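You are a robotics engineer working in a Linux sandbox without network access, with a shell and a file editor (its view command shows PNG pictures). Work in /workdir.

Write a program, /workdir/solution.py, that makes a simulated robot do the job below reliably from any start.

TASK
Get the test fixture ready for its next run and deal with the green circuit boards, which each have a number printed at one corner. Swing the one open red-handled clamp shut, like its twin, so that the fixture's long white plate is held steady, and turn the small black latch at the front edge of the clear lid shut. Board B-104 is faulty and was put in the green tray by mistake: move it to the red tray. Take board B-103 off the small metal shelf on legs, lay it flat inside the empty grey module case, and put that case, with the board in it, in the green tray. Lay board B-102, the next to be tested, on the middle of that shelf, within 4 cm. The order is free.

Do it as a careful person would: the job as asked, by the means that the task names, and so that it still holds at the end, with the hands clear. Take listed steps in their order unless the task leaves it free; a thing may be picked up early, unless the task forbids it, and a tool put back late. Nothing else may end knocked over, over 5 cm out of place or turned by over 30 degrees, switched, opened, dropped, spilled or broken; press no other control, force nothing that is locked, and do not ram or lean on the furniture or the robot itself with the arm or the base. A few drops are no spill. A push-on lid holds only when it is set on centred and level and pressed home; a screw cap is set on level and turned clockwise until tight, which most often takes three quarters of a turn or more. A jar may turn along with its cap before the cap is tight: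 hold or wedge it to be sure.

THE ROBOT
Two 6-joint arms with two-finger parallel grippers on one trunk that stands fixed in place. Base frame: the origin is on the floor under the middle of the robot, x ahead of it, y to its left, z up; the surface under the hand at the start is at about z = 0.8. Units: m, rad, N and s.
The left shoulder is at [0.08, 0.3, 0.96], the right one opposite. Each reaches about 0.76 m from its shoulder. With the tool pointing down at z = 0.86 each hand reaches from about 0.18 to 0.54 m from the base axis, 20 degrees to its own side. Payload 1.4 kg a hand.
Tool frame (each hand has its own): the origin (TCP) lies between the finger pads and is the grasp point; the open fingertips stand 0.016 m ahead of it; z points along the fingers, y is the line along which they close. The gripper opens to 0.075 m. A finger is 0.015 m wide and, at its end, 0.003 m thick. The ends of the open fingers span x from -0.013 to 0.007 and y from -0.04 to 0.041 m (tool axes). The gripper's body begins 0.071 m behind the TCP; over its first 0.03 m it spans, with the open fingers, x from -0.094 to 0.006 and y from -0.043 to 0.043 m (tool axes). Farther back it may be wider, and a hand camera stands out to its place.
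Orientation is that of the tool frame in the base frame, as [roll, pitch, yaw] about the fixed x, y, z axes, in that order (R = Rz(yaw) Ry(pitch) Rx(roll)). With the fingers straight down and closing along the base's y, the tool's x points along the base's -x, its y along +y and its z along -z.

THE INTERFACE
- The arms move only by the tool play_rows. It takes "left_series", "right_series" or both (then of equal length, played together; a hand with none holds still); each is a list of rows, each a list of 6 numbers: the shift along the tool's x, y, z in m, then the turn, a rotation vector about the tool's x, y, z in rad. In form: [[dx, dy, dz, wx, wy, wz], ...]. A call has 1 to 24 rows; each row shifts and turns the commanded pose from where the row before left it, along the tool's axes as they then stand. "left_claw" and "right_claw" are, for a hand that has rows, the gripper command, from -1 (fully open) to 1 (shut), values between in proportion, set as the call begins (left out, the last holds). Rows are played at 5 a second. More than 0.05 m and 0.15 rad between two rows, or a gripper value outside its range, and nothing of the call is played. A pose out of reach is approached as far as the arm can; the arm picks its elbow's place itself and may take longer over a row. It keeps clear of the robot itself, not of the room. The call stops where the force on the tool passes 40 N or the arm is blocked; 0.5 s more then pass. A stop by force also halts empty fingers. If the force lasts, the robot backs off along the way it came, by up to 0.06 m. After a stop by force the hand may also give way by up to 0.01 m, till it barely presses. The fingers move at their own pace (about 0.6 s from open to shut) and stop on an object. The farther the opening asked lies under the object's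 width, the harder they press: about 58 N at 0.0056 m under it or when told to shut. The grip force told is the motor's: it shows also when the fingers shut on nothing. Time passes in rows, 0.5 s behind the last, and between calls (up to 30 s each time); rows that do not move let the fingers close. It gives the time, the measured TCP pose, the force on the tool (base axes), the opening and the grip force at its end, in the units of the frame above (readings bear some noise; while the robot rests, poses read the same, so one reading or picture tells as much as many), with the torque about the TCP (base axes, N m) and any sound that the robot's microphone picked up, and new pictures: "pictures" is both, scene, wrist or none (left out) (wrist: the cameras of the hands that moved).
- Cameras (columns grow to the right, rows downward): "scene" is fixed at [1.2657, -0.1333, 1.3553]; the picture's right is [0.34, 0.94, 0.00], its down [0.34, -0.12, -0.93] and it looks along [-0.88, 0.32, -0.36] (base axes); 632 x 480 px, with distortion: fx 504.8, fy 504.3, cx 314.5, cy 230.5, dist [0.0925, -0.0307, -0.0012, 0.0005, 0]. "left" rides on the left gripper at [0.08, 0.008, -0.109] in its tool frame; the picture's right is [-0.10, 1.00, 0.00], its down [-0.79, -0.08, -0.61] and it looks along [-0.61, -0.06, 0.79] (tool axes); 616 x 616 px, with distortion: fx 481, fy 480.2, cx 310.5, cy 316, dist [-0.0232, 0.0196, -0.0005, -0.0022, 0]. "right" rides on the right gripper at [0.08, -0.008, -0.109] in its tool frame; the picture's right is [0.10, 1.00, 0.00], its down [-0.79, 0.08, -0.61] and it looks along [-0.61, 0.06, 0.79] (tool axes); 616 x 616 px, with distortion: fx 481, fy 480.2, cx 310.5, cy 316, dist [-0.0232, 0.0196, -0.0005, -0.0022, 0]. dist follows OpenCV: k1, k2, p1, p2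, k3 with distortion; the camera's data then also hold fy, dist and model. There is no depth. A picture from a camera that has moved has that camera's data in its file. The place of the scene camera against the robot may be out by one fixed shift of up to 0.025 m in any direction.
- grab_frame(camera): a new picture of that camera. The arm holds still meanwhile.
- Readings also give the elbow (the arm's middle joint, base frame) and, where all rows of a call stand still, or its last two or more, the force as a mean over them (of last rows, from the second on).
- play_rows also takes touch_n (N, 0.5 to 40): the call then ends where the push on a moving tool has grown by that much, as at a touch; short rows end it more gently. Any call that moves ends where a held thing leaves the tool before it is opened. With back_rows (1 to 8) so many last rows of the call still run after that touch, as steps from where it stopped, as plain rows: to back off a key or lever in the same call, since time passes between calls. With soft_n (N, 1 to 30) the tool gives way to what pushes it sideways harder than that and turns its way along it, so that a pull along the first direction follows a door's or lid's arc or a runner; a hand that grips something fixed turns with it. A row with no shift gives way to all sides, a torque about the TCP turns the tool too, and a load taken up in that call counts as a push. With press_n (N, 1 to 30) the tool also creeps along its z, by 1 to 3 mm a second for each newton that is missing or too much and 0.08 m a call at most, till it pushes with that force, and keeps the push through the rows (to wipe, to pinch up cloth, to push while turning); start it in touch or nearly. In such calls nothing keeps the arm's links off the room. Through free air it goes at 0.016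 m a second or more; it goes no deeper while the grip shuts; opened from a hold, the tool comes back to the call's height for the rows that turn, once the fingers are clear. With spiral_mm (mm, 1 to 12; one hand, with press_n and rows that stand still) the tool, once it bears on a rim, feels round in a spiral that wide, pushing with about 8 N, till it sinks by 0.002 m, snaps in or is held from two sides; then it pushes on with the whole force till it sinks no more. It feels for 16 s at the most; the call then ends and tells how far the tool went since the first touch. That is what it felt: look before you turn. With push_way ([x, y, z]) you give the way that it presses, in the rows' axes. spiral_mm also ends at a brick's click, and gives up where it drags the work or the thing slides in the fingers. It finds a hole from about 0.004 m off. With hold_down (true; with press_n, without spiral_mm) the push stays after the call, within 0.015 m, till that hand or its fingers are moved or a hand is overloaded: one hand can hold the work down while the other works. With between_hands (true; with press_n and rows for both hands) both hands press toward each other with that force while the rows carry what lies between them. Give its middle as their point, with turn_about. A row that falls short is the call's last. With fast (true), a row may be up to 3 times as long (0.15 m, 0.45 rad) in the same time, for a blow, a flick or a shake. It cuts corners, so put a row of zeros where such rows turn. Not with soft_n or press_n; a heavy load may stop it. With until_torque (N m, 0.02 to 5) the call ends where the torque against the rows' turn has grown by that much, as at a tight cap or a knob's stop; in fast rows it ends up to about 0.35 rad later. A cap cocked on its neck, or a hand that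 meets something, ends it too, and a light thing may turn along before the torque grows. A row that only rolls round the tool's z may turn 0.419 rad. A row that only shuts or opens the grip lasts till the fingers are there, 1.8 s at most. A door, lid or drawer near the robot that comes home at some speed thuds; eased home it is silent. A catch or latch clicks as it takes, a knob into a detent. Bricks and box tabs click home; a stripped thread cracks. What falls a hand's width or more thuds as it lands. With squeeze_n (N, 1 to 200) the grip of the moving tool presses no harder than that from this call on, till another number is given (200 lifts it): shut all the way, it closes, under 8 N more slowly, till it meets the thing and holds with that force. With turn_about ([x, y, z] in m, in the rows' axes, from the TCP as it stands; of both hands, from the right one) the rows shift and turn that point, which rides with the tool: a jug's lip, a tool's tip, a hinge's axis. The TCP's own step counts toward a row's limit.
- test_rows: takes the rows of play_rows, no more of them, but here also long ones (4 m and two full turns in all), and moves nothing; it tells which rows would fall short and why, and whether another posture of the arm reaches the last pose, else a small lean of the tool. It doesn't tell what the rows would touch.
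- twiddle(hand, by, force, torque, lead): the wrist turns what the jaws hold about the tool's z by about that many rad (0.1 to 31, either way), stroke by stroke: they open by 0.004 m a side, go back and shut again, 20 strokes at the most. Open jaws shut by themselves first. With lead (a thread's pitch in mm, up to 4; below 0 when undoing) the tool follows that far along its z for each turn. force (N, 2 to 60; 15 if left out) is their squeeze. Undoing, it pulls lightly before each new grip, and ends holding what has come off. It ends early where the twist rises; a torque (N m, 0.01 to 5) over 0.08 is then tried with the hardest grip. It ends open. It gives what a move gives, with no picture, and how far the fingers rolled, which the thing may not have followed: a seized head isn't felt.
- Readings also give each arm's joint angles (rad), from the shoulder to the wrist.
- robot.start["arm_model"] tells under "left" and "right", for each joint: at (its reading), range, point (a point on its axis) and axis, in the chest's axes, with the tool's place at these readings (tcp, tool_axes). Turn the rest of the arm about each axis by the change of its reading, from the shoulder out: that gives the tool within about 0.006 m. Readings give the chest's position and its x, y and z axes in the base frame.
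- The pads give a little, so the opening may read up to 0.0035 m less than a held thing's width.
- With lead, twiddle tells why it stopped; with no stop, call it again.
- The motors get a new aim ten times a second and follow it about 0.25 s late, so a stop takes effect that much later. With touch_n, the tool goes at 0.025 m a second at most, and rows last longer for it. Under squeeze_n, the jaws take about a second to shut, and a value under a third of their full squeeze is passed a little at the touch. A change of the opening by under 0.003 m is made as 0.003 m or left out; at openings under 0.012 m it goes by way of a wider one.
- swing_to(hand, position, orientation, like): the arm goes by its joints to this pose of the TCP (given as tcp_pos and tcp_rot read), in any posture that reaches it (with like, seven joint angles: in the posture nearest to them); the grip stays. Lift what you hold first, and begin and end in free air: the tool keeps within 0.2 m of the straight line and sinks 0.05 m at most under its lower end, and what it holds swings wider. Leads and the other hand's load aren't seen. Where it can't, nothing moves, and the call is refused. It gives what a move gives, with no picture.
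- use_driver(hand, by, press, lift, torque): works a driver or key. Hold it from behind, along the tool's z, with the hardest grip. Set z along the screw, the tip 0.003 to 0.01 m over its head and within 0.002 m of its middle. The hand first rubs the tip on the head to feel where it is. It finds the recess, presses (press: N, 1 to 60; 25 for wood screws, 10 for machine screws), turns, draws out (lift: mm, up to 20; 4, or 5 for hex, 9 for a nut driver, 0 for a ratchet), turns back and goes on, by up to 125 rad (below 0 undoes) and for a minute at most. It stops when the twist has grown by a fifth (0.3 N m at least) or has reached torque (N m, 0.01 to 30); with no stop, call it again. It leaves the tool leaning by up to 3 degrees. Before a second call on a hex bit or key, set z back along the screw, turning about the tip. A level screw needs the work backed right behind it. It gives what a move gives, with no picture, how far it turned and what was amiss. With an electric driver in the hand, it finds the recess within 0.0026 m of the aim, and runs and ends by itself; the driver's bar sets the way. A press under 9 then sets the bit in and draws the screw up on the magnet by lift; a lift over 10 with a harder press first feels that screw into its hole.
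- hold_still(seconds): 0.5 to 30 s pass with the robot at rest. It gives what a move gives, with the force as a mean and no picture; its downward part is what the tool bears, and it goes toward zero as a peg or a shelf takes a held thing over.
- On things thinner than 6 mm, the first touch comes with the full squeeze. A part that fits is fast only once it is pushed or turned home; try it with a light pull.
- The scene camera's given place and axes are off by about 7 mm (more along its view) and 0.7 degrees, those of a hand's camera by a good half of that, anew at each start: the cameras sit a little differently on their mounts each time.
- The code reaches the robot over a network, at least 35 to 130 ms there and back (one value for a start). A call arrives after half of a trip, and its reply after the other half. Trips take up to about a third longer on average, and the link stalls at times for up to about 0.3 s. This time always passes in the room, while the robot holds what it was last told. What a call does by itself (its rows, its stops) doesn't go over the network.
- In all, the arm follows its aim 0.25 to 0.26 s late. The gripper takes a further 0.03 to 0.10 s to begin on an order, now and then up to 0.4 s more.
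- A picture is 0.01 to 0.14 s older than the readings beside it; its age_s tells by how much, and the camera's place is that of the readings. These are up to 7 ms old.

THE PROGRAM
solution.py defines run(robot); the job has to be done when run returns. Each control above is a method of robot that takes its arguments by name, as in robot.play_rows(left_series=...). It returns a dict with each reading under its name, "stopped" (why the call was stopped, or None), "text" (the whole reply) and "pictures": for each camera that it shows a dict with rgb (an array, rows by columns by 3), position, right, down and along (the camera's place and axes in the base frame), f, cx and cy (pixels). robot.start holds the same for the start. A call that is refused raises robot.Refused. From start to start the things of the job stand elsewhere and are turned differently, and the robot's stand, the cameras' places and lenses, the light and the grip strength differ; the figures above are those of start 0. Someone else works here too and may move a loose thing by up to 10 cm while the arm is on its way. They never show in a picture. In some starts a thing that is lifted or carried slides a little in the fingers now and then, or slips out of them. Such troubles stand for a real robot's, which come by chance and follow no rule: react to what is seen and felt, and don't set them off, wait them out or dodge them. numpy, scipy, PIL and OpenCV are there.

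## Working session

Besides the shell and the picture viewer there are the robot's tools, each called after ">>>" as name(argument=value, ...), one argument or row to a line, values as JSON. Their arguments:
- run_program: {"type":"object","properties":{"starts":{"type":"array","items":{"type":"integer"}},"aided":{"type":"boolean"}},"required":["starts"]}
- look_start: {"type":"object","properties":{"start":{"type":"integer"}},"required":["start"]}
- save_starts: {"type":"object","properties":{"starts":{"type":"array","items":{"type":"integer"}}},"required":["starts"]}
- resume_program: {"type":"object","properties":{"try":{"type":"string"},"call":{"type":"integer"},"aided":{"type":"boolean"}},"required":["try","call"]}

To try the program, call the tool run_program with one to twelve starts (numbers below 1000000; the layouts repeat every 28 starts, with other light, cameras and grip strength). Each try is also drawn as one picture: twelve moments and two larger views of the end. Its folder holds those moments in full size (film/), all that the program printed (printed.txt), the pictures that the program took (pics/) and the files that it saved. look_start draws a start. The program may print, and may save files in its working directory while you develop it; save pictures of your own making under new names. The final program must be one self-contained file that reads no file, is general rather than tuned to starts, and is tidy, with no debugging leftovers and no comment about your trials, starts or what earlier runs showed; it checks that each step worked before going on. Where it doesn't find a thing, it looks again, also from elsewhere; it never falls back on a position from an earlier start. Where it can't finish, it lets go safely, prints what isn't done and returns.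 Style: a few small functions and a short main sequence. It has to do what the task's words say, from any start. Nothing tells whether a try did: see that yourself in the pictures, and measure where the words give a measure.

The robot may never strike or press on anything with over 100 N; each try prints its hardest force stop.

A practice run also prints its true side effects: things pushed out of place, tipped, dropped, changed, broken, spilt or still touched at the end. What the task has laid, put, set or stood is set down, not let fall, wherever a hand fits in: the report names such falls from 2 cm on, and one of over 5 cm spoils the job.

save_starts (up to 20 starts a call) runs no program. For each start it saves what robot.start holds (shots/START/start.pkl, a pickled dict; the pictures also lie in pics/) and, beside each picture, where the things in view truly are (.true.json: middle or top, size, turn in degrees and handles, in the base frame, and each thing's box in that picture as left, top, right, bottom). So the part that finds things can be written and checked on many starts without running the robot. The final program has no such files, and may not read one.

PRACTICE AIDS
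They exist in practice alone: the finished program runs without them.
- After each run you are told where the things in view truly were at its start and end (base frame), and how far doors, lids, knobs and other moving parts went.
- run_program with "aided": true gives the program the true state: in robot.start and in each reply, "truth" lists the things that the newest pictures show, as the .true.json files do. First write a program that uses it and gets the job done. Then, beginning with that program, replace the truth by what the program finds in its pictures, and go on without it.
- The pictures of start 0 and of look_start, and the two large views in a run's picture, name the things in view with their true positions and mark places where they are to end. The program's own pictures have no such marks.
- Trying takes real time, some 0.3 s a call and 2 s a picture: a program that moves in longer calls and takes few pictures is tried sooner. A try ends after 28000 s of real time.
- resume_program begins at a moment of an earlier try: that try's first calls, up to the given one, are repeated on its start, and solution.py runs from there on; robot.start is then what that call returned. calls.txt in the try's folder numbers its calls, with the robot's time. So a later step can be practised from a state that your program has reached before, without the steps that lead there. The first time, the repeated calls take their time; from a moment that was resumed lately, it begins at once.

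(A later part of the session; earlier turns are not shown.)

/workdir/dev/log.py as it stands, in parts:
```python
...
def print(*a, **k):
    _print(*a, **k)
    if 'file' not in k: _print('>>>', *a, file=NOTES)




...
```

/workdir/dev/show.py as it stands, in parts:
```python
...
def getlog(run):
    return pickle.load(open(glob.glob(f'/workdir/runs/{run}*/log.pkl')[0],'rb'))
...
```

View /workdir/v/a.png

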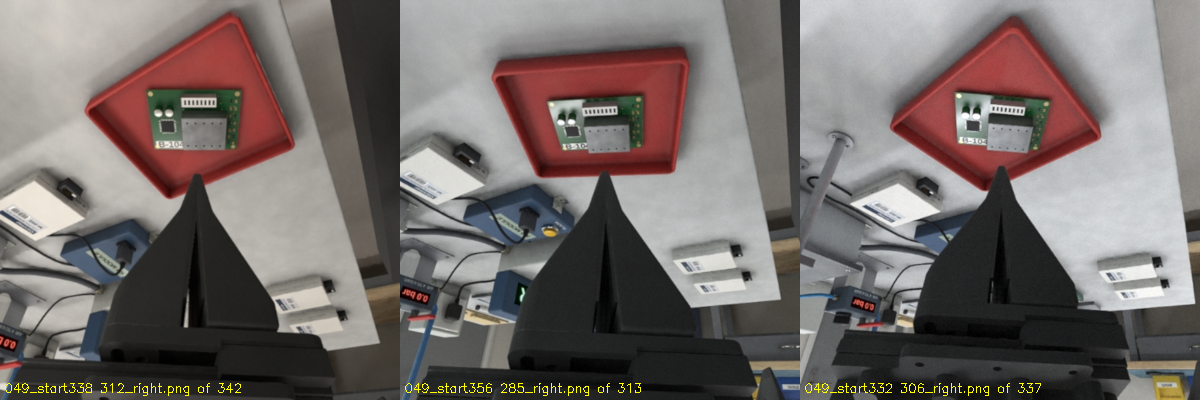

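```bash
cd /workdir && ls runs/048_start309/pics | grep png | tr '\n' ' '; sed -n 85,250p runs/048_start309/calls.txt | awk '{printf "%s:%s:%s ", $1,int($2),substr($4,1,1)}'; cat src/p1.py
```

```text
000_left.png 000_right.png 000_scene.png 004_left.png 006_left.png 008_left.png 011_left.png 013_left.png 015_left.png 018_left.png 020_left.png 022_left.png 025_left.png 029_right.png 031_right.png 033_right.png 036_right.png 038_right.png 040_right.png 043_right.png 045_right.png 047_right.png 050_right.png 053_right.png 055_right.png 058_right.png 064_left.png 068_right.png 075_left.png 085_left.png 090_left.png 093_left.png 095_left.png 097_left.png 100_left.png 102_left.png 106_left.png 108_left.png 110_left.png 113_left.png 115_left.png 117_left.png 122_right.png 129_left.png 131_left.png 133_left.png 137_left.png 139_left.png 141_left.png 144_left.png 152_left.png 154_left.png 157_left.png 160_left.png 162_left.png 164_left.png 166_left.png 169_left.png 172_left.png 174_left.png 176_left.png 182_right.png 191_left.png 194_left.png 197_right.png 201_left.png 203_left.png 209_right.png 215_right.png 217_right.png 219_right.png 221_right.png 229_right.png 233_left.png 236_left.png 238_left.png 240_left.png 246_left.png 249_left.png 251_left.png 253_left.png 255_left.png 262_left.png 264_left.png 267_left.png 270_left.png 277_left.png 279_left.png 281_left.png 283_left.png 291_left.png 293_left.png 295_left.png 300_right.png 309_right.png 312_right.png 314_right.png 316_right.png 324_right.png 326_right.png 331_left.png 339_left.png 341_left.png 343_left.png 345_left.png 347_left.png 354_left.png 358_right.png 361_right.png 369_right.png 371_right.png 373_right.png 375_right.png 377_right.png 385_right.png 388_left.png 390_left.png 392_left.png 395_left.png 420_left.png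 422_left.png 424_left.png 426_left.png 447_left.png 449_left.png 471_left.png 476_right.png 478_right.png 480_right.png 484_right.png 509_right.png 513_left.png 516_right.png 518_right.png 522_left.png 528_left.png 531_left.png 533_left.png 536_left.png 543_left.png 545_left.png 554_left.png 556_left.png 558_left.png 560_left.png 567_left.png 85:176:p 86:176:g 87:181:p 88:181:g 89:185:p 90:185:g 91:188:p 92:188:g 93:191:p 94:191:g 95:195:p 96:195:g 97:200:p 98:203:p 99:208:p 100:208:g 101:211:p 102:216:p 103:219:p 104:223:p 105:223:g 106:228:p 107:228:g 108:232:p 109:233:g 110:236:p 111:238:p 112:238:g 113:244:p 114:244:g 115:248:p 116:248:g 117:253:p 118:253:g 119:256:p 120:257:p 121:259:p 122:260:p 123:263:p 124:267:p 125:267:g 126:271:p 127:271:g 128:276:p 129:278:p 130:278:g 131:283:p 132:283:g 133:288:p 134:288:g 135:292:p 136:292:g 137:297:p 138:297:g 139:302:p 140:302:g 141:305:p 142:308:p 143:308:g 144:313:p 145:313:g 146:318:p 147:318:g 148:322:p 149:328:p 150:331:p 151:334:p 152:334:g 153:337:p 154:339:p 155:340:p 156:342:p 157:346:p 158:349:p 159:351:p 160:351:g 161:356:p 162:356:g 163:363:p 164:369:p 165:369:g 166:375:p 167:378:p 168:378:g 169:382:p 170:382:g 171:388:p 172:391:p 173:395:p 174:398:p 175:398:g 176:401:p 177:403:p 178:404:p 179:406:p 180:408:p 181:408:g 182:411:p 183:411:g 184:413:p 185:413:g 186:415:p 187:415:g 188:417:p 189:418:p 190:419:p 191:421:p 192:422:p 193:425:p 194:425:g 195:430:p 196:434:p 197:436:p 198:436:g 199:442:p 200:442:g 201:448:p 202:448:g 203:453:p 204:454:g 205:457:p 206:459:p 207:460:p 208:462:p 209:464:p 210:464:g 211:466:p 212:466:g 213:469:p 214:469:g 215:471:p 216:471:g 217:473:p 218:473:g 219:475:p 220:476:p 221:477:p 222:478:p 223:480:p 224:482:p 225:482:g 226:487:p 227:487:g 228:492:p 229:492:g 230:496:p 231:498:p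 232:498:g 233:501:p 234:502:p 235:503:p 236:505:p 237:507:p 238:509:p 239:509:g 240:512:p 241:512:g 242:514:p 243:514:g 244:515:p 245:515:g 246:517:p 247:518:p 248:519:p 249:520:p 250:522:p from p0 import *

TABLE, SHELF_TOP = 0.8, 0.961


def pieces(ring, length):
    """Both ends (m) of the pieces of a level rectangle (x0, x1, y0, y1, z in mm)."""
    x0, x1, y0, y1, z = ring[:5]
    corners = np.array([(x0, y0, z), (x1, y0, z), (x1, y1, z), (x0, y1, z), (x0, y0, z)], float)
    cuts = np.vstack([np.linspace(a, b, int(norm(b - a) / length) + 1, endpoint=False) for a, b in zip(corners, corners[1:])])
    return np.stack([cuts, np.roll(cuts, -1, 0)], 1) / 1000


class Shape:
    """A thing's boxes (x0, x1, y0, y1, z0, z1) and level rectangles of edges (x0, x1, y0, y1, z), in mm.

    The first rectangle is its outline; a sixth number, 1 or -1, keeps only the near or the far edges.
    Further rectangles are named by the colour that lies along them. Posts are both ends of upright edges.
    A fit needs the least share of the edges in view.
    """

    def __init__(self, boxes, rings, piece=12.3, symmetry=1, rough=False, least=0.2, posts=(), **colours):
        self.boxes, self.rough, self.least = np.array(boxes, float).reshape(-1, 3, 2) / 1000, rough, least
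        self.half, self.height = np.array(rings[0][1:4:2]) / 1000, rings[0][4] / 1000
        edges = [(pieces(ring, piece), sum(ring[5:])) for ring in rings] + [(np.reshape(posts, (-1, 2, 3)) / 1000, 0)]
        self.ends = np.vstack([ends for ends, _ in edges])
        self.facing = np.vstack([np.cross(ends[:, 1] - ends[:, 0], (0, 0, side)) for ends, side in edges])
        self.flips, self.twins = turn(2, np.array([0, np.pi] if symmetry == 1 else [0])), turn(2, 2 * np.pi * np.arange(symmetry) / symmetry)
        self.colours = {name: pieces(ring, piece / 2)[:, 0] for name, ring in colours.items()}

    def nearest_twin(self, T, other):
        """Of the poses that look just like T, the one that is turned most like the other."""
        return max(T @ self.twins, key=lambda twin: twin[:3, 0] @ other[:3, 0])

    def hides(self, T, points):
        """Whether the shape at T lies between the camera and each point (all in the camera's frame)."""
        eye = inv(T)[:3, 3]
        ray = (apply(inv(T), points) - eye)[:, None, :, None] + 1e-12
        t = np.sort((self.boxes + (2e-4, -2e-4) - eye[:, None]) / ray, -1)
        enter, leave = t[..., 0].max(-1), t[..., 1].min(-1)
        return ((enter < leave) & (enter < 1) & (leave > 0)).any(1)


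def centred(x, y, *rest):
    return (-x, x, -y, y, *rest)


def walls(x, y, inner_x, inner_y, z):
    return [(-x, x, -y, -inner_y, 0, z), (-x, x, inner_y, y, 0, z), (-x, -inner_x, -y, y, 0, z), (inner_x, x, -y, y, 0, z)]


CAN, CONNECTOR, LABEL = (-12.9, 32.9, -25.9, 13.9), (-12.3, 22.2, 21.8, 32.3), (-44.8, -10, -34.2, -24.3)
BOARD = Shape([centred(47, 36, 0, 2), (*CAN, 2, 17.1), (*CONNECTOR, 2, 10.4), (-40, -21, 12, 20, 2, 11)],
              [centred(47, 36, 2, -1), centred(47, 36, 0, 1), (*CAN, 17.1), (*CAN, 2), (*CONNECTOR, 10.4), (*CONNECTOR, 2), (*LABEL, 2.2)],
              posts=[((x, y, z), (x, y, z + 7.5)) for x, y, z in product(CAN[:2], CAN[2:], (2, 9.5))], green=centred(43, 33, 2), pale=(-4, 24, -17, 5, 17))
SOCKET = (52.5, 69, -13, 13)
CASE_BOXES = walls(52.2, 41.1, 49, 38, 14.5) + [centred(52.2, 41.1, 0, 1.8), (*SOCKET, 0, 13.5)]
CASE_RINGS = [centred(52.2, 41.1, 14.5), centred(52.2, 41.1, 0, 1), centred(49, 38, 14.5), (*SOCKET, 13.5), (*SOCKET, 0, 1)]
CASE = Shape(CASE_BOXES, CASE_RINGS + [centred(49, 38, 1.8)], pale=centred(30, 20, 2), dark=(56, 67, -11, 11, 13.5))
FULL_CASE = Shape(CASE_BOXES + [centred(33, 26, 0, 19)], CASE_RINGS, least=0.16, dark=(56, 67, -11, 11, 13.5))
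SHELF = Shape([centred(64, 63.6, -7.5, -5)], [centred(64, 63.6, 0), centred(64, 63.6, -7.5, 1)], 14, 4, pale=centred(57, 57, 0))
TRAY_BOXES = walls(84.7, 74.5, 80.8, 70.9, 21.5)
TRAY_RINGS = [centred(85, 75, 21.5, -1), centred(85, 75, 0, 1)]
GREEN_TRAY, RED_TRAY = (Shape(TRAY_BOXES, TRAY_RINGS, 12.3, 2, True, 0.11, **{colour: centred(76, 66, 15)}) for colour in ("green", "red"))


def sample(image, uv):
    flat = uv.astype(np.float32).reshape(len(uv), -1, 2)
    values = cv2.remap(image, flat[..., 0], flat[..., 1], cv2.INTER_LINEAR, borderMode=cv2.BORDER_REPLICATE)
    return values.reshape(uv.shape[:-1] + image.shape[2:])


class Picture:
    """An undistorted picture of a hand's camera, with the state of the arm that took it."""

    def __init__(self, data, arm):
        self.K = np.array([[data["f"], 0, data["cx"]], [0, data["fy"], data["cy"]], [0, 0, 1]])
        self.rgb = cv2.undistort(data["rgb"], self.K, np.array(data["dist"])).astype(np.float32)
        self.tone = np.sqrt(cv2.GaussianBlur(self.rgb, (0, 0), 0.7) / 255 + 0.02)
        self.arm, self.q, self.gap, self.boards = arm, arm.q, arm.gap, None
        self.mask_hand()

    def camera(self):
        return self.arm.camera(self.q)

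    def project(self, points):
        return points[..., :2] / np.maximum(points[..., 2:], 0.01) * np.diag(self.K)[:2] + self.K[:2, 2]

    def mask_hand(self):
        """Mark what the hand leaves free, and balance the colours on the bright part of that."""
        self.free = np.pad(np.ones(np.subtract(self.rgb.shape[:2], 10), np.float32), 5)
        for side in (-1, 1):
            tip, knee, root = ([(x, side * (self.gap / 2 + y), z) for x in (back, .007) for y in (0, thick)]
                               for back, thick, z in [(-.008, .004, .017), (-.025, .009, -.012), (-.094, .027, -.06)])
            body = [(x, side * y, z) for x in (-.094, .007) for y in (-.01, .07) for z in (-.06, -.085)]
            for part in (tip + knee, knee + root, body):
                hull = cv2.convexHull(self.project(apply(inv(self.arm.lens()), part)).astype(np.int32))
                cv2.fillConvexPoly(self.free, hull, 0)
                cv2.polylines(self.free, [hull], True, 0, 6)
        pixels = self.rgb[self.free > 0][::20]
        self.white = np.median(pixels[pixels.min(1) >= np.percentile(pixels.min(1), 70)], 0)

    def shows(self, shape, T):
        """Whether a fair share of the shape at T (camera frame) has the colours that it should have."""
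        for colour, points in shape.colours.items():
            uv = self.project(apply(T, points))
            seen = (sample(self.free, uv) > 0.5) & ~shape.hides(T, apply(T, points))
            if coloured(sample(self.rgb, uv)[seen] / self.white, colour).sum() < 0.3 * seen.sum() - 0.5:
                return False
        return True


def coloured(rgb, colour):
    r, g, b = np.moveaxis(rgb + 0.02, -1, 0)
    red, green, dark = r > 1.5 * g, g > 1.13 * np.sqrt(r * b), r + g + b < 1.25
    return {"red": red, "green": green, "dark": dark, "pale": ~(red | green | dark)}[colour]


def edges_in_view(pic, shape, T, others):
    """Which edge pieces of the shape at T the picture shows."""
    a, b = (apply(T, shape.ends[:, i]) for i in (0, 1))
    seen = (((inv(T)[:3, 3] - shape.ends.mean(1)) * shape.facing).sum(1) >= 0) & (norm(pic.project(b) - pic.project(a), axis=1) > 3)
    for points in (0.9 * a + 0.1 * b, 0.1 * a + 0.9 * b):
        seen &= (sample(pic.free, pic.project(points)) > 0.9) & ~shape.hides(T, points)
        for other, where in others:
            seen &= ~other.hides(where, points)
    return seen


def edge_contrasts(pic, shape, T, others, reach):
    """For each edge piece in view: the contrast across it, and how it moves (px) with the shape's pose."""
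    ends = shape.ends[edges_in_view(pic, shape, T, others)]
    if len(ends) < shape.least * len(shape.ends):
        return None, None
    a, b, mid = pic.project(apply(T, ends[:, 0])), pic.project(apply(T, ends[:, 1])), ends.mean(1)
    normal = (b - a)[:, ::-1] * (1, -1) / norm(b - a, axis=1)[:, None]
    along = a[:, None] + (b - a)[:, None] * np.linspace(0.1, 0.9, 9)[:, None]
    scale = max(1, 0.28 / T[2, 3])
    tone = sample(pic.tone, along[:, :, None] + normal[:, None, None] * np.arange(-reach - 0.5, reach + 1, 0.5)[:, None] * scale)
    step = np.sort(tone[:, :, 2:] - tone[:, :, :-2], 1)[:, 2:-2].mean(1)
    moved = pic.project(apply(T @ pose(np.eye(6)[:, :3] * 1e-5, np.eye(6)[:, 3:] * 1e-5), mid))
    pic.dbg = (a, b)  #DEV
    return norm(step, axis=2), ((moved - pic.project(apply(T, mid))) * normal).sum(2).T / 1e-5 / scale


def edge_peaks(contrast, faint):
    """Strength (0 to 1) and offset (px) of each local maximum of the contrast."""
    left, mid, right = contrast[:, :-2], contrast[:, 1:-1], contrast[:, 2:]
    strength = np.where((mid > left) & (mid >= right), mid ** 2 / (mid ** 2 + faint ** 2 + (0.25 * mid.max(1, keepdims=True)) ** 2), 0)
    offset = np.arange(mid.shape[1]) - (mid.shape[1] - 1) / 2 + 0.5 * (left - right) / np.minimum(left - 2 * mid + right, -1e-9)
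    return strength, np.where(strength > 0, offset / 2, 99)


def likely_step(strength, J, off, spread, width):
    """The change of pose that lays the most edge pieces on peaks, by ever narrower random tries."""
    rng, mean, cov = np.random.default_rng(0), np.zeros(6), np.diag(spread * width) ** 2
    near = np.lib.stride_tricks.sliding_window_view(np.pad(strength, ((0, 0), (12, 12))), 25, 1)
    for blur in np.array((3, 2.5, 2, 1.5, 1.2, 1, 0.8)) * max(width, 0.6):
        table = (near * np.exp(-0.5 * (np.arange(-12, 13) / 2 / blur) ** 2)).max(-1)
        tries = rng.multivariate_normal(mean, cov, 1500)
        column = np.clip(np.rint(2 * tries @ J.T).astype(int) + table.shape[1] // 2, 0, table.shape[1] - 1)
        score = table[np.arange(len(J)), column].sum(1) - 0.3 * (((tries + off) / spread) ** 2).sum(1)
        best = tries[np.argsort(-score)[:40]]
        mean, cov = best[:10].mean(0), np.cov(best.T) * 1.3
    return mean


Fit = namedtuple("Fit", "score pose information share")
NO_FIT = Fit(0, None, None, 0)


def fit_edges(pic, shape, guess, spread, others=(), colours=True):
    """The shape's pose in the camera's frame near the guess; the score is the share of its edges that were found."""
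    T, spread = guess, np.array(spread)
    for width, blur in ((1, 0), (0.3, 0), (0, 1.5), (0, 1), (0, 0.7), (0, 0.7)):
        contrast, J = edge_contrasts(pic, shape, T, others, 30 if width else 12)
        if J is None:
            return NO_FIT
        (strength, offsets), off = edge_peaks(contrast, 0.06 if shape.rough else 0.012), six(inv(guess) @ T)
        if width:
            step = likely_step(strength, J, off, spread, width)
        else:
            weight = strength * np.exp(-0.5 * (offsets / blur) ** 2)
            offset, weight = offsets[np.arange(len(J)), weight.argmax(1)], weight.max(1)
            information = 4 * J.T @ (J * weight[:, None])
            step = np.linalg.solve(information + np.diag(spread ** -2), 4 * J.T @ (weight * offset) - off / spread ** 2)
        T = T @ pose(step[:3], step[3:])
    pic.dbgw = weight  #DEV
    chance = np.mean([(strength * np.exp(-0.5 * ((offsets - aside) / blur) ** 2)).max(1) for aside in (-10, -8, -6, -4, 4, 6, 8, 10)])
    score = (weight.mean() - chance) / (1 - chance) * (not colours or pic.shows(shape, T))
    return Fit(score, T, information + np.diag([0.05 ** -2] * 3 + [0.5 ** -2] * 3), len(J) / len(shape.ends))


def outline_places(pic, shape, z):
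    """Likely places for the shape on a surface at height z, from its outline in views from above."""
    camera, cell, found = pic.camera(), shape.half[0] / 19, []
    ray = camera[:3, :3] @ (0, -0.15, 1)
    centre = camera[:3, 3] + ray * np.clip((z - camera[2, 3]) / min(ray[2], -0.1), 0, 0.6)
    x, y = np.mgrid[-0.28:0.28:cell, -0.28:0.28:cell]
    grid = np.stack([x, y, 0 * x + shape.height], -1)
    nx, ny = np.rint(shape.half / cell).astype(int)
    for yaw in np.arange(0, 180, 6) * DEG:
        frame = shift(*centre[:2], z) @ turn(2, yaw)
        uv = pic.project(apply(inv(camera) @ frame, grid))
        view, free = sample(pic.tone, uv), cv2.erode(sample(pic.free, uv), None)
        gx, gy = (cv2.transform(cv2.Sobel(view, -1, *d) ** 2, np.ones((1, 3))) for d in ((0, 1), (1, 0)))
        sides = []
        for across, along, axis, n, size in ((gx, gy, 0, nx, (2 * ny, 1)), (gy, gx, 1, ny, (1, 2 * nx))):
            line = cv2.blur(np.where(free > 0.9, across / (across + 6 * along + 0.01), 0.25), size)
            line = cv2.dilate(line, np.ones((3, 1) if axis == 0 else (1, 3)))
            sides += [np.roll(line, n, axis), np.roll(line, -n, axis)]
        score = np.prod(sides, 0) * free
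        for i, j in np.argwhere((score == cv2.dilate(score, np.ones((21, 21)))) & (score > 0.02)):
            found.append((score[i, j], frame @ shift(*grid[i, j, :2])))
    places = []
    for _, T in sorted(found, key=lambda f: -f[0]):
        if len(places) < 4 and not any(alike(T, P, 0.015, 0.15) for P in places) and any(pic.shows(shape, inv(camera) @ T @ flip) for flip in shape.flips):
            places.append(T)
    return places


def alike(A, B, distance, angle):
    return norm(A[:3, 3] - B[:3, 3]) < distance and norm(six(inv(A) @ B)[3:]) < angle


def search(pic, shape, z, spreads, others=()):
    """The fits of the shape on a surface at about height z, the best first."""
    fits = [fit_edges(pic, shape, inv(pic.camera()) @ place @ flip, spread, others)
            for place, flip, spread in product(outline_places(pic, shape, z), shape.flips, spreads)]
    return sorted((fit for fit in fits if fit.score > 0.35), key=lambda f: -f.score)
```

```bash
cd /workdir && cat > dev/pm.py <<'E'
"""pm.py rundir n... : montage of a run's own pictures"""
import sys,glob,cv2,numpy as np
ims=[]
for n in sys.argv[2:]:
    f=[f for f in glob.glob(f'/workdir/runs/{sys.argv[1]}/pics/{int(n):03d}_*.png')][0]
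    im=cv2.resize(cv2.imread(f)[:460],(411,307),interpolation=cv2.INTER_AREA); cv2.putText(im,f.split('/')[-1],(4,14),0,.45,(0,255,255),1); ims.append(im)
while len(ims)%3 and len(ims)>3: ims.append(0*ims[0])
cv2.imwrite('/workdir/v/a.png',np.vstack([np.hstack(ims[i:i+3]) for i in range(0,len(ims),3)]))
E
python3 dev/pm.py 048_start309 85 90 93 95 97 100 108 110 113 122 129 131
```

```text
(no output)
```

View /workdir/v/a.png

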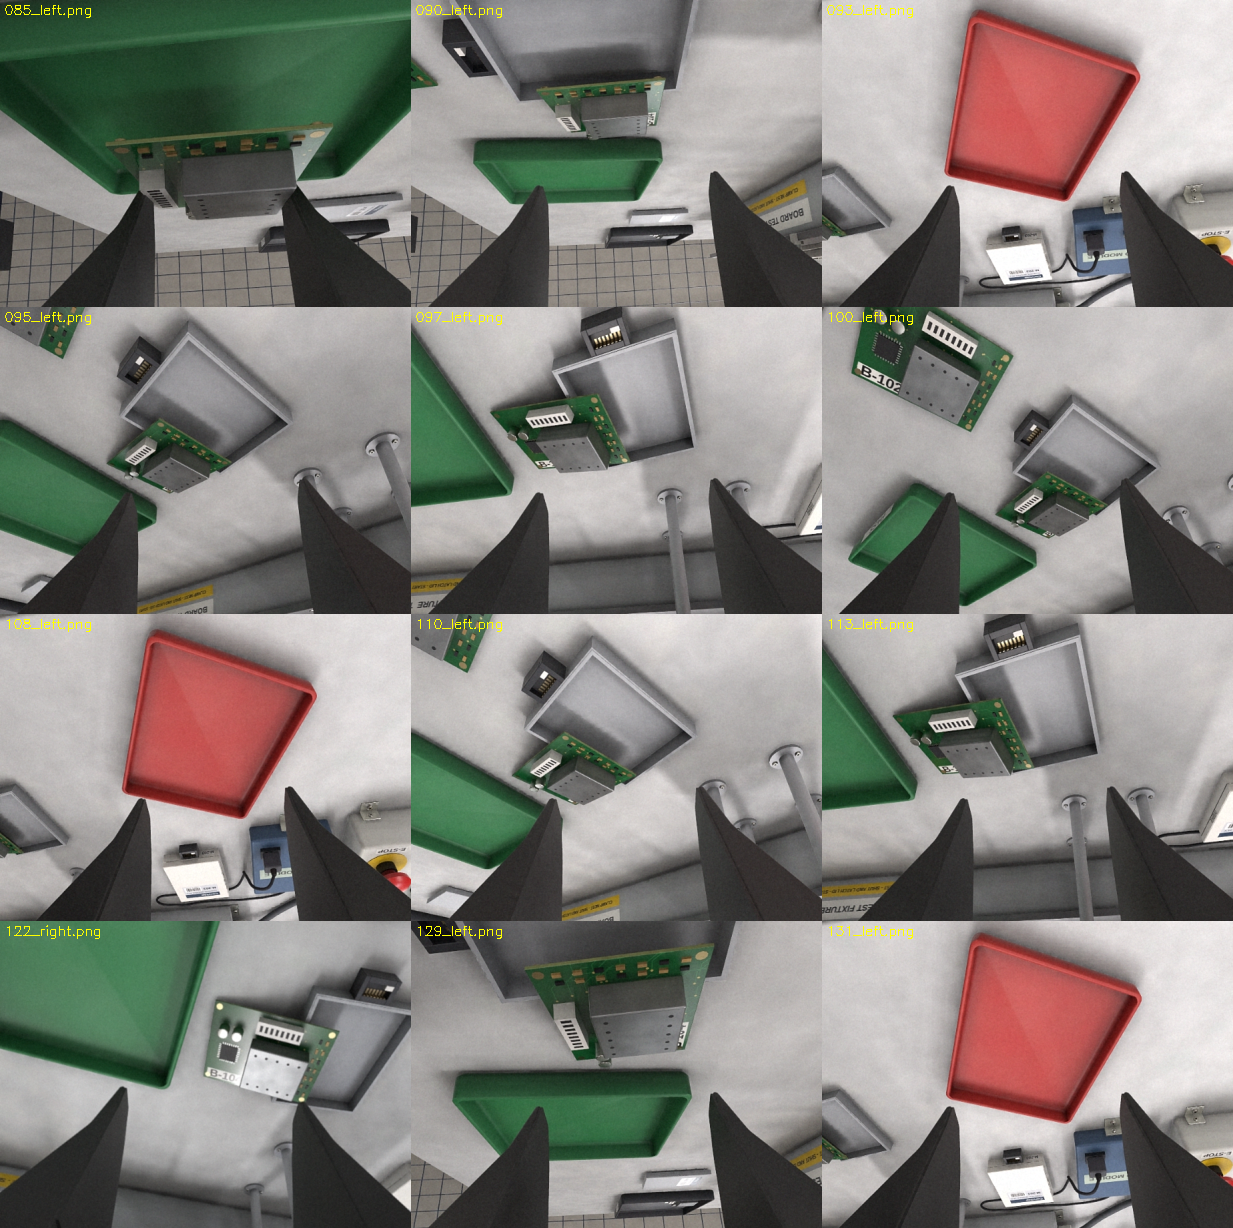

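```bash
cd /workdir && for d in runs/0[2-4]*; do if [ -f $d/printed.txt ]; then n=$(grep -c "left the tool" $d/printed.txt); t=$(tail -1 $d/printed.txt | cut -c1-40); k=$(wc -l < $d/calls.txt); echo "$(basename $d) $k slip=$n $t"; fi; done | awk '$2>150' | awk '{c++; if($3!="slip=0") print} END{print c" runs"}'; cat dev/res.py dev/log.py; cat build.py
```

```text
022_start115 332 slip=1 All done.
022_start134 279 slip=1 All done.
026_start163 308 slip=1 All done.
035_start176 325 slip=2 All done.
037_start206  slip=0 
037_start208  slip=0 
037_start209  slip=0 
037_start210  slip=0 
037_start211  slip=0 
037_start213  slip=0 
037_start214 1089 slip=1 Not done: B-102 on the shelf.
037_start216  slip=0 
037_start217  slip=0 
038_start238 319 slip=2 All done.
039_start253 342 slip=1 All done.
039_start277 350 slip=1 All done.
048_start309 518 slip=1 All done.
88 runs
import pickle
RUN, IDX = '041_start300', 51
def restored(robot):
    D = pickle.load(open(f'/workdir/runs/{RUN}/log.pkl', 'rb')); L = D['log'][:IDX + 1]
    class F: start = D['start']
    world = World(F); spy = Spy(robot)
    for arm in world.arms:
        l = [k for k in L if k['side'] == arm.side and 'errors' in k][-1]
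        arm.robot, arm.errors, arm.mount = spy, l['errors'], l['mount']
    world.things = {n: Thing(SHAPES[s], T) for n, (s, T) in [k for k in L if 'things' in k][-1]['things'].items()}
    r = spy.hold_still(seconds=0.5)
    for arm in world.arms: arm.read(r)
    world.busy = [a for a in world.arms if a.side == L[-1]['side']]
    return world, L[-1], spy
def run(robot):
    world, l, spy = restored(robot)
    try: print(shut(world, 'clamp'))
    finally: pickle.dump(dict(log=LOG, trace=TRACE, start=pickle.load(open(f'/workdir/runs/{RUN}/log.pkl', 'rb'))['start']), open('log.pkl', 'wb'))
import pickle, time
LOG = []
np.set_printoptions(precision=1, suppress=True, linewidth=200)
LAST = {}
NOTES = open('notes.txt', 'w')
_print = print


def print(*a, **k):
    _print(*a, **k)
    if 'file' not in k: _print('>>>', *a, file=NOTES)




def note(*a):
    a = [f"{x.score:.2f}/{x.share:.2f}" if isinstance(x, Fit) else f"{x:.3g}" if isinstance(x, float) else x for x in a]
    print(f"[{LAST.get('n', 0)}]", *a, file=NOTES, flush=True)


def true_poses():
    tr = LAST.get('truth') or []
    tr = tr['things'] if isinstance(tr, dict) else tr
    out = []
    for t in tr:
        n = t['name']
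        if n == 'circuit board' and 'yaw' in t: out.append((BOARD, pose(t['centre'][:2] + [t['centre'][2] - .009], [0, 0, t['yaw'] * DEG]), t['tilt']))
        if n == 'grey module case' and 'yaw' in t: out.append((CASE, pose(t['centre'][:2] + [t['centre'][2] - .0073], [0, 0, (t['yaw'] + 90) * DEG]) @ shift(-.0085), t['tilt']))
        if n in ('pass tray', 'reject tray'): out.append((GREEN_TRAY if n[0] == 'p' else RED_TRAY, pose(t['centre'][:2] + [.8], [0, 0, (t['yaw'] + 90) * DEG]), 0))
        if n == 'pick-off shelf': out.append((SHELF, shift(*t['top']) @ shift(y=-.011), 0))
    return out


def versus(shape, T):
    c = [(norm(P[:3, 3] - T[:3, 3]), shape.nearest_twin(P, T), tilt) for s, P, tilt in true_poses() if s is shape or (s is CASE and shape is FULL_CASE)]
    if not c: return ''
    d, P, tilt = min(c, key=lambda c: c[0])
    return f"{(T - P)[:3, 3] * 1000}{six(inv(P) @ levelled(T))[5] / DEG:.1f}" + (f" tilt{tilt}" if tilt else '')


def report(world, pic, fits, wanted):
    arm = pic.arm
    line = [f"{n} {f.score:.2f}/{f.share:.2f}{versus(world.things[n].shape, world.seen[n])}" for n, f in fits.items()]
    if arm.held:
        T = arm.tool() @ arm.held.pose
        if 'case' in world.things and norm((T - world.things['case'].pose)[:3, 3]) < .1: line.append(f"fused {versus(CASE, world.things['case'].pose)}")
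        line.append(f"HELD tilt {np.arccos(min(T[2, 2], 1)) / DEG:.1f} {versus(arm.held.shape, T)}")
    note(f"look#{len(LOG) - 1}", arm.side[0], wanted, '|', ' | '.join(line))
    LOG[-1].update(wanted=wanted, errors=arm.errors, mount=arm.mount, q=arm.q, gap=arm.gap, held=arm.held and (SHAPES.index(arm.held.shape), arm.held.pose),
                   things={n: (SHAPES.index(t.shape), t.pose) for n, t in world.things.items()}, fits={n: tuple(f) for n, f in fits.items()})


SHAPES = [BOARD, CASE, FULL_CASE, SHELF, GREEN_TRAY, RED_TRAY]
_picture = Arm.picture


def picture(self):
    pic = _picture(self)
    LOG[-1].update(errors=self.errors, mount=self.mount, q=self.q, gap=self.gap)
    return pic


Arm.picture = picture


class Spy:
    def __init__(s, robot): s.robot, s.start, s.Refused = robot, robot.start, robot.Refused

    def __getattr__(s, name):
        def call(**k):
            r = getattr(s.robot, name)(**k); LAST['n'] = LAST.get('n', 0) + 1
            if name == 'grab_frame':
                LAST['truth'] = r.get('truth'); d = dict(r['pictures'][k['camera']]); d['rgb'] = cv2.imencode('.png', d['rgb'])[1]
                LOG.append(dict(side=k['camera'], data=d, truth=r.get('truth'), call=LAST['n']))
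            else: LAST['reply'] = r
            if r.get('stopped'): note('STOPPED', r['text'][:400])
            return r
        return call


_run = run


def run(robot):
    t0 = time.time()
    try: _run(Spy(robot))
    finally:
        import resource; note('real', time.time() - t0, 'sim', LAST.get('reply', {}).get('time'), 'rss', resource.getrusage(0).ru_maxrss // 1000)
        pickle.dump(dict(log=LOG, trace=TRACE, start=dict(robot.start)), open('log.pkl', 'wb'))


def lever_true(name):
    tr = LAST.get('truth') or []
    tr = tr['things'] if isinstance(tr, dict) else tr
    return next((t for t in tr if t['name'] == ('lid latch' if name == 'latch' else 'console-side clamp lever')), None)


def lever_truth(lever, pic, angle, offset):
    t = lever_true(lever.name); F = pose(pic.camera()[:3, :3] @ offset) @ lever.frame
    LOG[-1].update(lever=(lever.name, F, angle, lever.frame))
    return f"#{len(LOG) - 1} " + ('' if t is None else f"TRUE {t['now']} err {(F[:3, 3] - t['pivot'] - (0, 0, .049 * (lever.name == 'latch'))) * 1000}")


TRACE = []


def trace(arm, path, aims, stopped):
    TRACE.append(dict(n=LAST.get('n'), side=arm.side, path=path, aims=aims, q=arm.q, motors=arm.angles(LAST['reply'][arm.side + '_joint angles']), stopped=stopped, held=bool(arm.held), r=norm(arm.tool()[:2, 3] - arm.base[:2]), text=sounds()))


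def sounds():
    r = LAST['reply']
    return [l for l in r['text'].split('\n') if not l.startswith(('left_', 'right_', 'time', 'chest'))]
"""build.py [dev files...]: joins src/p*.py into solution.py; with dev files, keeps #DEV lines and appends them."""
import sys,glob,re
dev=sys.argv[1:]; out=[]
for f in sorted(glob.glob('/workdir/src/p?.py'))+[f'/workdir/dev/{d}.py' for d in dev]:
    L=[l for l in open(f).read().split('\n') if not re.match(r'from (p\d|u) import \*',l) and (dev or not l.rstrip().endswith('#DEV'))]
    out.append('\n'.join(L).strip('\n'))
open('/workdir/solution.py','w').write('\n\n\n'.join(out)+'\n')
import py_compile; py_compile.compile('/workdir/solution.py',doraise=True); print(sum(o.count('\n')+3 for o in out),'lines')bash: runs/037_start206/calls.txt: No such file or directory
bash: runs/037_start208/calls.txt: No such file or directory
bash: runs/037_start209/calls.txt: No such file or directory
bash: runs/037_start210/calls.txt: No such file or directory
bash: runs/037_start211/calls.txt: No such file or directory
bash: runs/037_start213/calls.txt: No such file or directory
bash: runs/037_start216/calls.txt: No such file or directory
bash: runs/037_start217/calls.txt: No such file or directory
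```

```bash
cd /workdir && uniq -c runs/037_start214/printed.txt | cut -c1-160 | head -30; cat src/p4.py
```

```text
      1 B-104: stopped in row 5 (left hand): the held thing left the tool; the commanded pose is now the measured one
      1 B-104: it is no longer where it was
      1 B-103: the fingers don't get down beside it
     13 B-102: B-102 was not found
      1 Not done: B-102 on the shelf.
from p3 import *

ROOM = [(-500, 2000, -2000, 2000, 0, 800), (-200, 165, -700, 700, 800, 878), (-30, 107, -67, 67, 800, 1700),
        (0, 139, 230, 370, 800, 1020), (0, 139, -370, -230, 800, 1020)]
UNEXPLORED = [(480, 2000, -2000, 2000, 800, 1000), (0, 2000, -2000, 2000, 800, 830)]
STATION = [(-64, 64, -64, 64, -30, 0), *[(x - 8, x + 8, y - 8, y + 8, -161, 0) for x in (-48, 48) for y in (-48, 48)],
           (85, 400, -640, 218, -161, -81), (100, 300, -414, 108, -161, -31), (82, 120, -259, -149, -81, -11),
           (170, 400, -344, 41, -81, 39), (-88, 33, 129, 211, -161, -137), (-100, 30, 241, 341, -161, -126),
           (-105, -75, 265, 295, -161, -76), (-120, 75, 361, 680, -161, -96), (-105, -55, 395, 445, -161, -71),
           (35, 70, 361, 680, -161, 0), (200, 290, 311, 420, -161, 9), (-50, 150, 680, 850, -161, 200),
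           (-345, -205, 535, 850, -161, -135), (-95, 15, -555, -445, -161, -147), (-70, 110, -800, -620, -161, -135)]
LEVER_BOXES = {"clamp": (178, 202, 105, 215, -81, 35), "latch": (62, 94, -304, -256, -81, -15)}
TABLE_EDGE, MARGIN = -0.385, 0.012


def finger_points(gap):
    """Points (x, y, z in mm, and a radius of zero) on the fingers."""
    return [(x, side * (500 * gap + y), z, 0) for side in (-1, 1) for z in (16, 12, 8, 4, 0, -5, -12, -20, -30, -45)
            for x in np.linspace(6, np.interp(z, (-60, -30, 16), (-94, -40, -6)), 3) for y in (0, np.interp(z, (-60, 16), (25, 3)))]


def hand_spheres(arm, gap):
    """Spheres (x, y, z, radius in mm) that cover the fingers, the gripper and its camera."""
    plate = [(x, y * max(500 * gap + 14, 27), -72, 19) for x in np.linspace(-84, -4, 4) for y in np.linspace(-1, 1, 5)]
    return finger_points(gap) + plate + [(-44, 0, z, 37) for z in (-105, -135, -165)] + [(*1000 * arm.mount[:3, 3], 24), (50, 0, -109, 18), (15, 0, -109, 25)]


def arm_spheres(arm, q, gap):
    """Centres and radii of spheres that cover the arm from the elbow on, at joint readings q."""
    elbow, pitch, wrist, tool = arm.frames(q)
    parts = [(elbow, [(0, 0, z, 48) for z in np.linspace(0, 1000 * arm.length[2], 7)]), (pitch, [(0, 0, 0, 55)]),
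             (wrist, [(x, 0, 0, 42) for x in (0, -40, -72)]), (tool, hand_spheres(arm, gap))]
    centres = np.concatenate([apply(frame, np.array(spheres)[:, :3] / 1000) for frame, spheres in parts], -2)
    return centres, np.concatenate([np.array(spheres)[:, 3] / 1000 for _, spheres in parts])


class Obstacles:
    """Groups of boxes, each group in a frame of its own."""

    def __init__(self, groups):
        self.groups = [(inv(frame), np.array(boxes, np.float32).reshape(-1, 3, 2)) for frame, boxes in groups]

    def distance(self, points):
        """From each point to the nearest box; below zero inside one."""
        nearest = np.full(points.shape[:-1], 1, np.float32)
        for frame, boxes in self.groups:
            local = (frame[:3, :3] @ points.reshape(-1, 3).T + frame[:3, 3:]).astype(np.float32)
            for box in boxes:
                out = np.maximum(box[:, :1] - local, local - box[:, 1:])
                distance = np.sqrt((np.maximum(out, 0) ** 2).sum(0)) + np.minimum(out.max(0), 0)
                nearest = np.minimum(nearest, distance.reshape(nearest.shape))
        return nearest

    def room(self, arm, poses, gap, load=None, sag=0.):
        """How far the arm and its load stay from everything at each tool pose, if all but the fingers sag; -1 out of reach."""
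        q, reach = arm.solve(poses)
        room, reached = np.full(reach.shape, -1.), reach > -0.003
        if reached.any():
            centres, radii = arm_spheres(arm, q[reached], gap)
            room[reached] = (self.distance(centres - np.outer(radii > 0, (0, 0, sag))) - radii - 0.6 * sag * (radii > 0)).min(-1)
            if load:
                room[reached] = np.minimum(room[reached], self.distance(apply(poses[reached] @ load.pose, load.shape.ends[:, 0])).min(-1))
        return room


def bearing(arm, point):
    return np.arctan2(point[..., 1] - arm.base[1], point[..., 0] - arm.base[0])


def waypoints(arm, T):
    """Poses drawn back and raised from T; a load stays as level as it is."""
    radial = bearing(arm, T[:3, 3])
    turns = [T, turn(2, radial - np.arctan2(-T[0, 1], T[1, 1])) @ T] + ([] if arm.held else [aim(radial, 0.3), aim(radial, 0.8)])
    return [at(T[:3, 3] + (-back * np.cos(radial), -back * np.sin(radial), up), R)
            for R in turns for back in (-0.06, 0, 0.05, 0.11, 0.2) for up in (0, 0.03, 0.07, 0.13, 0.2)]


def route(arm, goal, obstacles):
    """The legs of a free way to the goal, or None; a load is carried low."""
    def room(poses):
        return obstacles.room(arm, poses, arm.gap, arm.held)

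    def free(poses):
        allowed = room(ends) - 0.002 + 0.2 * norm(poses[:, None, :3, 3] - ends[:, :3, 3], axis=2)
        return (room(poses) > np.clip(allowed.min(1), -0.5, MARGIN)).all()

    ends = np.array([arm.tool(), goal])
    nodes = np.array(waypoints(arm, ends[0]) + waypoints(arm, goal))
    nodes = np.concatenate([ends, nodes[room(nodes) > MARGIN]])
    features = np.c_[nodes[:, :3, 3], 0.05 * arm.solve(nodes)[0]]
    height = (nodes[:, 2, 3] - TABLE) * (10 if arm.held else 0)
    cost, checked = norm(features[:, None] - features, axis=2) * (1 + height[:, None] + height) + 0.05, set()
    for _ in range(600 if room(ends)[1] > -0.01 else 0):
        length, after = dijkstra(cost, indices=1, return_predecessors=True)
        if np.isinf(length[0]):
            break
        stops = [0]
        while stops[-1] != 1:
            stops.append(after[stops[-1]])
        for leg in set(zip(stops, stops[1:])) - checked:
            checked.add(leg)
            if not free(arm.between(*nodes[list(leg)], 0.015)):
                cost[leg] = cost[leg[::-1]] = np.inf
        if np.isfinite(cost[stops[:-1], stops[1:]]).all():
            return nodes[stops[1:]]
```

View /workdir/runs/037_start214/film.png

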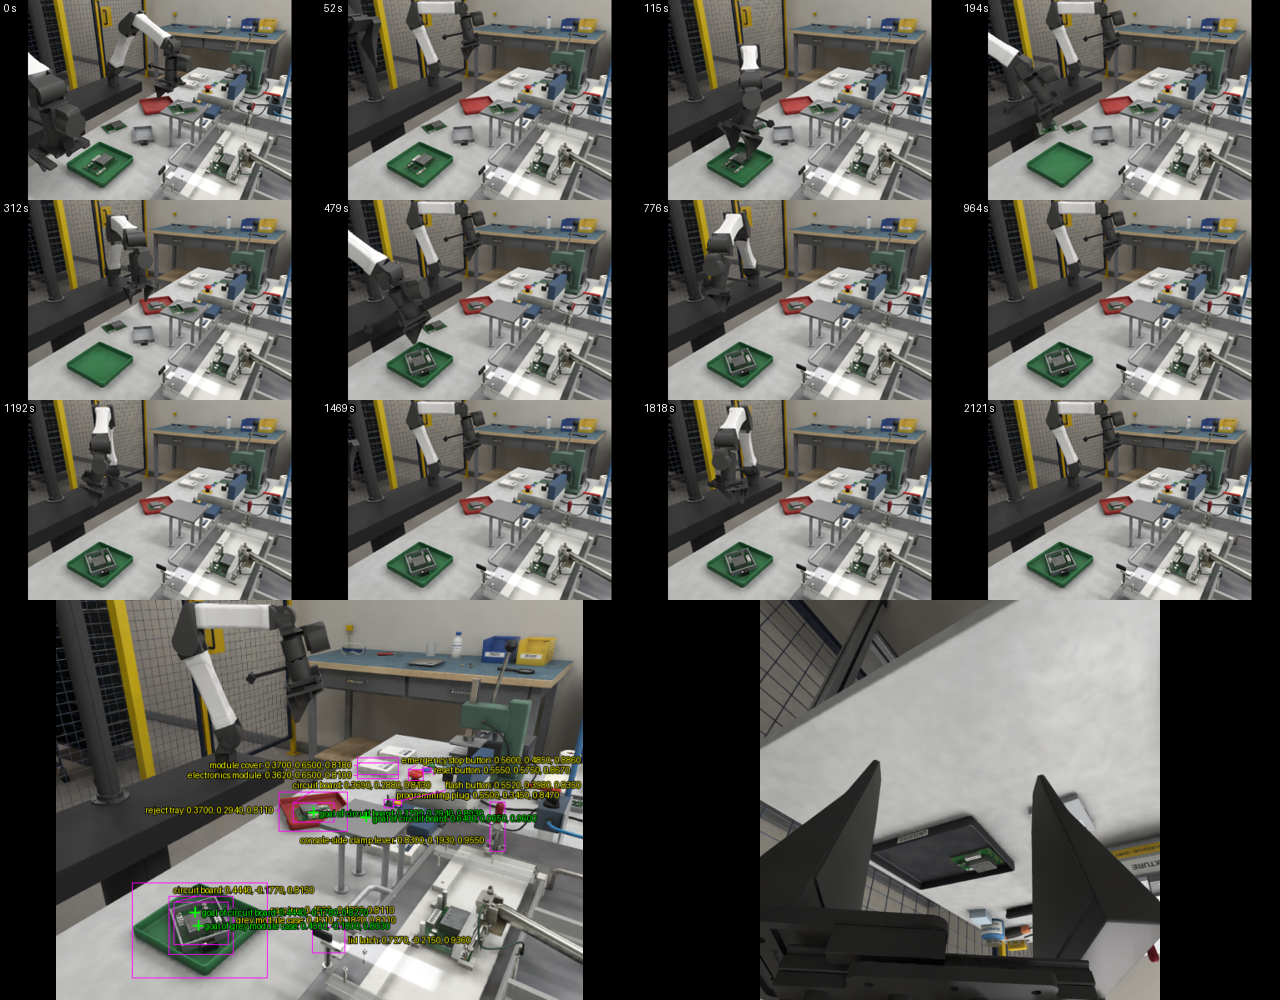

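```bash
cd /workdir && ls runs/037_start214; grep -nE "B-102|>>>|PLAN" runs/037_start214/notes.txt | cut -c1-210 | awk '/PLAN|>>>/ || NR>0' | grep -vE "look#[0-9]+ [lr] (None|red tray|case|green tray|B-103|B-104) " | head -40
```

```text
calls.txt
film
film.png
log.pkl
notes.txt
pics
printed.txt
solution.py
1:[42] {'shelf': array([631.2,  71.4, 961. ]), 'green tray': array([ 449.8, -173. ,  800. ]), 'red tray': array([363.6, 306.5, 800. ]), 'case': array([462.3,  46.8, 800. ]), 'B-104': array([ 449.8, -173. ,  803
7:[50] PLAN B-104 left 0.0582 40 False [2.4 1.8 1.8]
28:>>> B-104: stopped in row 5 (left hand): the held thing left the tool; the commanded pose is now the measured one
32:[72] PLAN B-104 left 0.0582 40 False [2.1 1.8 1.8]
35:>>> B-104: it is no longer where it was
38:[82] PLAN B-104 right 0.0458 20 True [0.7 3.4 inf]
62:[110] PLAN B-104 left 0.0458 10 False [0.9 0.6 0.6]
90:[139] PLAN B-103 left 0.0458 50 True [2.4 4.8 inf]
98:>>> B-103: the fingers don't get down beside it
101:[152] PLAN B-103 left 0.0458 50 True [2.4 4.8 inf]
120:[180] PLAN B-103 right 0.0458 20 False [0.8 1.  1. ]
147:[207] PLAN case right 0.0032 20 False [1.4 1.  1. ]
243:[321] look#87 l B-102 | B-102 0.74/0.53[-6.7  5.1  1.4]-0.0
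244:[321] PLAN B-102 right 0.0458 10 True [0.8 5.7 inf]
245:[326] look#88 r B-102 | B-102 0.69/0.49[-6.8  4.4  0.1]-0.0
264:[345] look#93 r B-102 | 
266:[350] look#95 l B-102 | 
267:[352] look#96 l B-102 | 
268:[354] look#97 l B-102 | 
269:[356] look#98 l B-102 | 
270:[358] look#99 l B-102 | 
271:[360] look#100 l B-102 | 
272:>>> B-102: B-102 was not found
275:[408] look#122 l B-102 | 
276:[410] look#123 l B-102 | 
277:[412] look#124 l B-102 | 
278:[414] look#125 l B-102 | green tray 0.65/0.37[-0.9  6.4  0. ]0.1 | case 0.57/0.58[-2.   6.4  0.4]0.7 | B-103 0.54/0.38[-2.7  6.6  0.2]0.4
279:[416] look#126 l B-102 | 
280:[418] look#127 l B-102 | 
281:>>> B-102: B-102 was not found
284:[464] look#149 l B-102 | 
285:[466] look#150 l B-102 | 
286:[468] look#151 l B-102 | 
287:[470] look#152 l B-102 | green tray 0.64/0.37[-1.8  6.9  0. ]0.1 | case 0.56/0.56[-3.1  7.  -0.9]0.6 | B-103 0.51/0.38[-4.   7.5 -0.8]0.2
288:[472] look#153 l B-102 | 
289:[474] look#154 l B-102 | 
290:>>> B-102: B-102 was not found
292:[520] look#176 l B-102 | 
293:[522] look#177 l B-102 | 
294:[524] look#178 l B-102 | 
```

```bash
cd /workdir && cat src/p0.py; cat > /tmp/t.py <<'E'
from show import *
D=getlog('037_start214')
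t=D['log'][30]['truth']; t=t['things'] if isinstance(t,dict) else t
for x in t:
    if x['name'] in('circuit board','grey module case'): print(x)
E
cp /tmp/t.py dev/t109.py; ./py dev/t109.py; cat dev/u.py; cat py
```

```text
"""Readies the test fixture (clamp and latch) and sorts the circuit boards.

The things are found by fitting their edges in the pictures of the hands' cameras; the same fits calibrate the arms.
The fixture's parts are sought from the shelf, which is fixed beside it. Poses are 4 x 4 transforms in m.
"""
from collections import Counter, namedtuple
from contextlib import suppress
from functools import cache
from itertools import accumulate, product

import cv2
import numpy as np
from scipy.optimize import least_squares
from scipy.sparse.csgraph import dijkstra
from scipy.spatial.transform import Rotation

inv = np.linalg.inv
norm = np.linalg.norm
DEG = np.pi / 180


class Trouble(Exception):
    """A step didn't work out; it may be tried again."""


def pose(xyz=(0, 0, 0), rot=None):
    """Homogeneous transform(s) from position(s) and rotation vector(s)."""
    xyz, rot = np.broadcast_arrays(np.asarray(xyz, float), np.zeros(3) if rot is None else rot)
    T = np.zeros(xyz.shape[:-1] + (4, 4))
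    T[..., :3, :3] = Rotation.from_rotvec(rot.reshape(-1, 3).copy()).as_matrix().reshape(xyz.shape + (3,))
    T[..., :3, 3], T[..., 3, 3] = xyz, 1
    return T


def turn(axis, angle):
    """Turn(s) about the x, y or z axis (0, 1, 2)."""
    i, j = (axis + 1) % 3, (axis + 2) % 3
    T = np.tile(np.eye(4), np.shape(angle) + (1, 1))
    T[..., i, i] = T[..., j, j] = np.cos(angle)
    T[..., j, i], T[..., i, j] = np.sin(angle), -np.sin(angle)
    return T


def shift(x=0., y=0., z=0.):
    T = np.eye(4)
    T[:3, 3] = x, y, z
    return T


def six(T):
    """Position and rotation vector of a transform."""
    rot = Rotation.from_matrix(T[..., :3, :3].reshape(-1, 3, 3)).as_rotvec()
    return np.concatenate([T[..., :3, 3], rot.reshape(T.shape[:-2] + (3,))], -1)


def apply(T, points):
    return np.asarray(points, float) @ np.swapaxes(T[..., :3, :3], -1, -2) + (T[..., None, :3, 3] if T.ndim > 2 else T[:3, 3])


def aim(azimuth, tilt, roll=0.):
    """Tool orientation: leaning from straight down by tilt toward azimuth, rolled about the fingers."""
    return turn(2, azimuth) @ turn(1, np.pi - np.asarray(tilt)) @ turn(2, roll)


def at(xyz, T):
    T = np.array(T)
    T[..., :3, 3] = xyz
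    return T
{'name': 'circuit board', 'centre': [0.492, -0.162, 0.813], 'size': [0.094, 0.072, 0.018], 'yaw': 91.0, 'tilt': 0, 'foot_top_z': [0.804, 0.822]}
{'name': 'circuit board', 'centre': [0.634, 0.064, 0.97], 'size': [0.094, 0.072, 0.018], 'yaw': 51.0, 'tilt': 0, 'foot_top_z': [0.961, 0.979]}
{'name': 'grey module case', 'centre': [0.471, 0.033, 0.807], 'size': [0.082, 0.121, 0.015], 'yaw': -140.0, 'tilt': 0, 'foot_top_z': [0.8, 0.815]}
{'name': 'circuit board', 'centre': [0.316, 0.025, 0.809], 'size': [0.094, 0.072, 0.018], 'yaw': 70.0, 'tilt': 0, 'foot_top_z': [0.8, 0.818]}
import sys,json,pickle,time,glob; sys.path.insert(0,'/workdir/src'); sys.path.append('/workdir/dev')
from p1 import *
from mont import mont
np.set_printoptions(precision=2,suppress=True,linewidth=200)
def tcp(d,s): return pose(d[s+'_tcp_pos'],Rotation.from_euler('xyz',d[s+'_tcp_rot']).as_rotvec())
def campose(data): return pose(data['position'],Rotation.from_matrix(np.c_[data['right'],data['down'],data['along']]).as_rotvec())
def draw(pic,im=None):
    im=pic.rgb[...,::-1].astype(np.uint8).copy() if im is None else im
    for a,b,w in zip(*pic.dbg,pic.dbgw): cv2.line(im,tuple((a*16).astype(int)),tuple((b*16).astype(int)),(0,int(255*w),255-int(255*w)),1,cv2.LINE_AA,4)
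    return im
def things_of(st):
    out=[]
    for c in('scene','left','right'):
        for t in json.load(open(f'/workdir/shots/{st%28}/pics/000_{c}.true.json'))['things']:
            if not any(t['name']==o['name'] and t.get('centre')==o.get('centre') for o in out): out.append(t)
    return out
def truth_poses(things):
    P={}; g=[t for t in things if t['name']=='pass tray']
    for t in things:
        n=t['name']
        if n=='grey module case': P['case']=pose(t['centre'][:2]+[t['foot_top_z'][0]],[0,0,(t['yaw']+90)*DEG])@shift(-.0085)
        if n in('pass tray','reject tray'): P['green tray' if n[0]=='p' else 'red tray']=pose(t['centre'][:2]+[.8],[0,0,(t['yaw']+90)*DEG])
        if n=='pick-off shelf': P['shelf']=shift(*t['top'])@shift(y=-.011)
        if n=='circuit board':
            z=t['foot_top_z'][0]; P['B-103' if z>.9 else 'B-104' if z>.802 else 'B-102']=pose(t['centre'][:2]+[z],[0,0,t['yaw']*DEG])
    return P
from p2 import *
class Fake:
    def __init__(s,start): s.start=start
def load(st,run='005'):
    D=pickle.load(open(f'/workdir/runs/{run}_start{st}/log.pkl','rb')); arms={s:Arm(Fake(D['start']),s) for s in('left','right')}
    return D,arms
#!/bin/bash
cd /workdir; OMP_NUM_THREADS=1 OPENBLAS_NUM_THREADS=1 python3 -W ignore "$@"
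```

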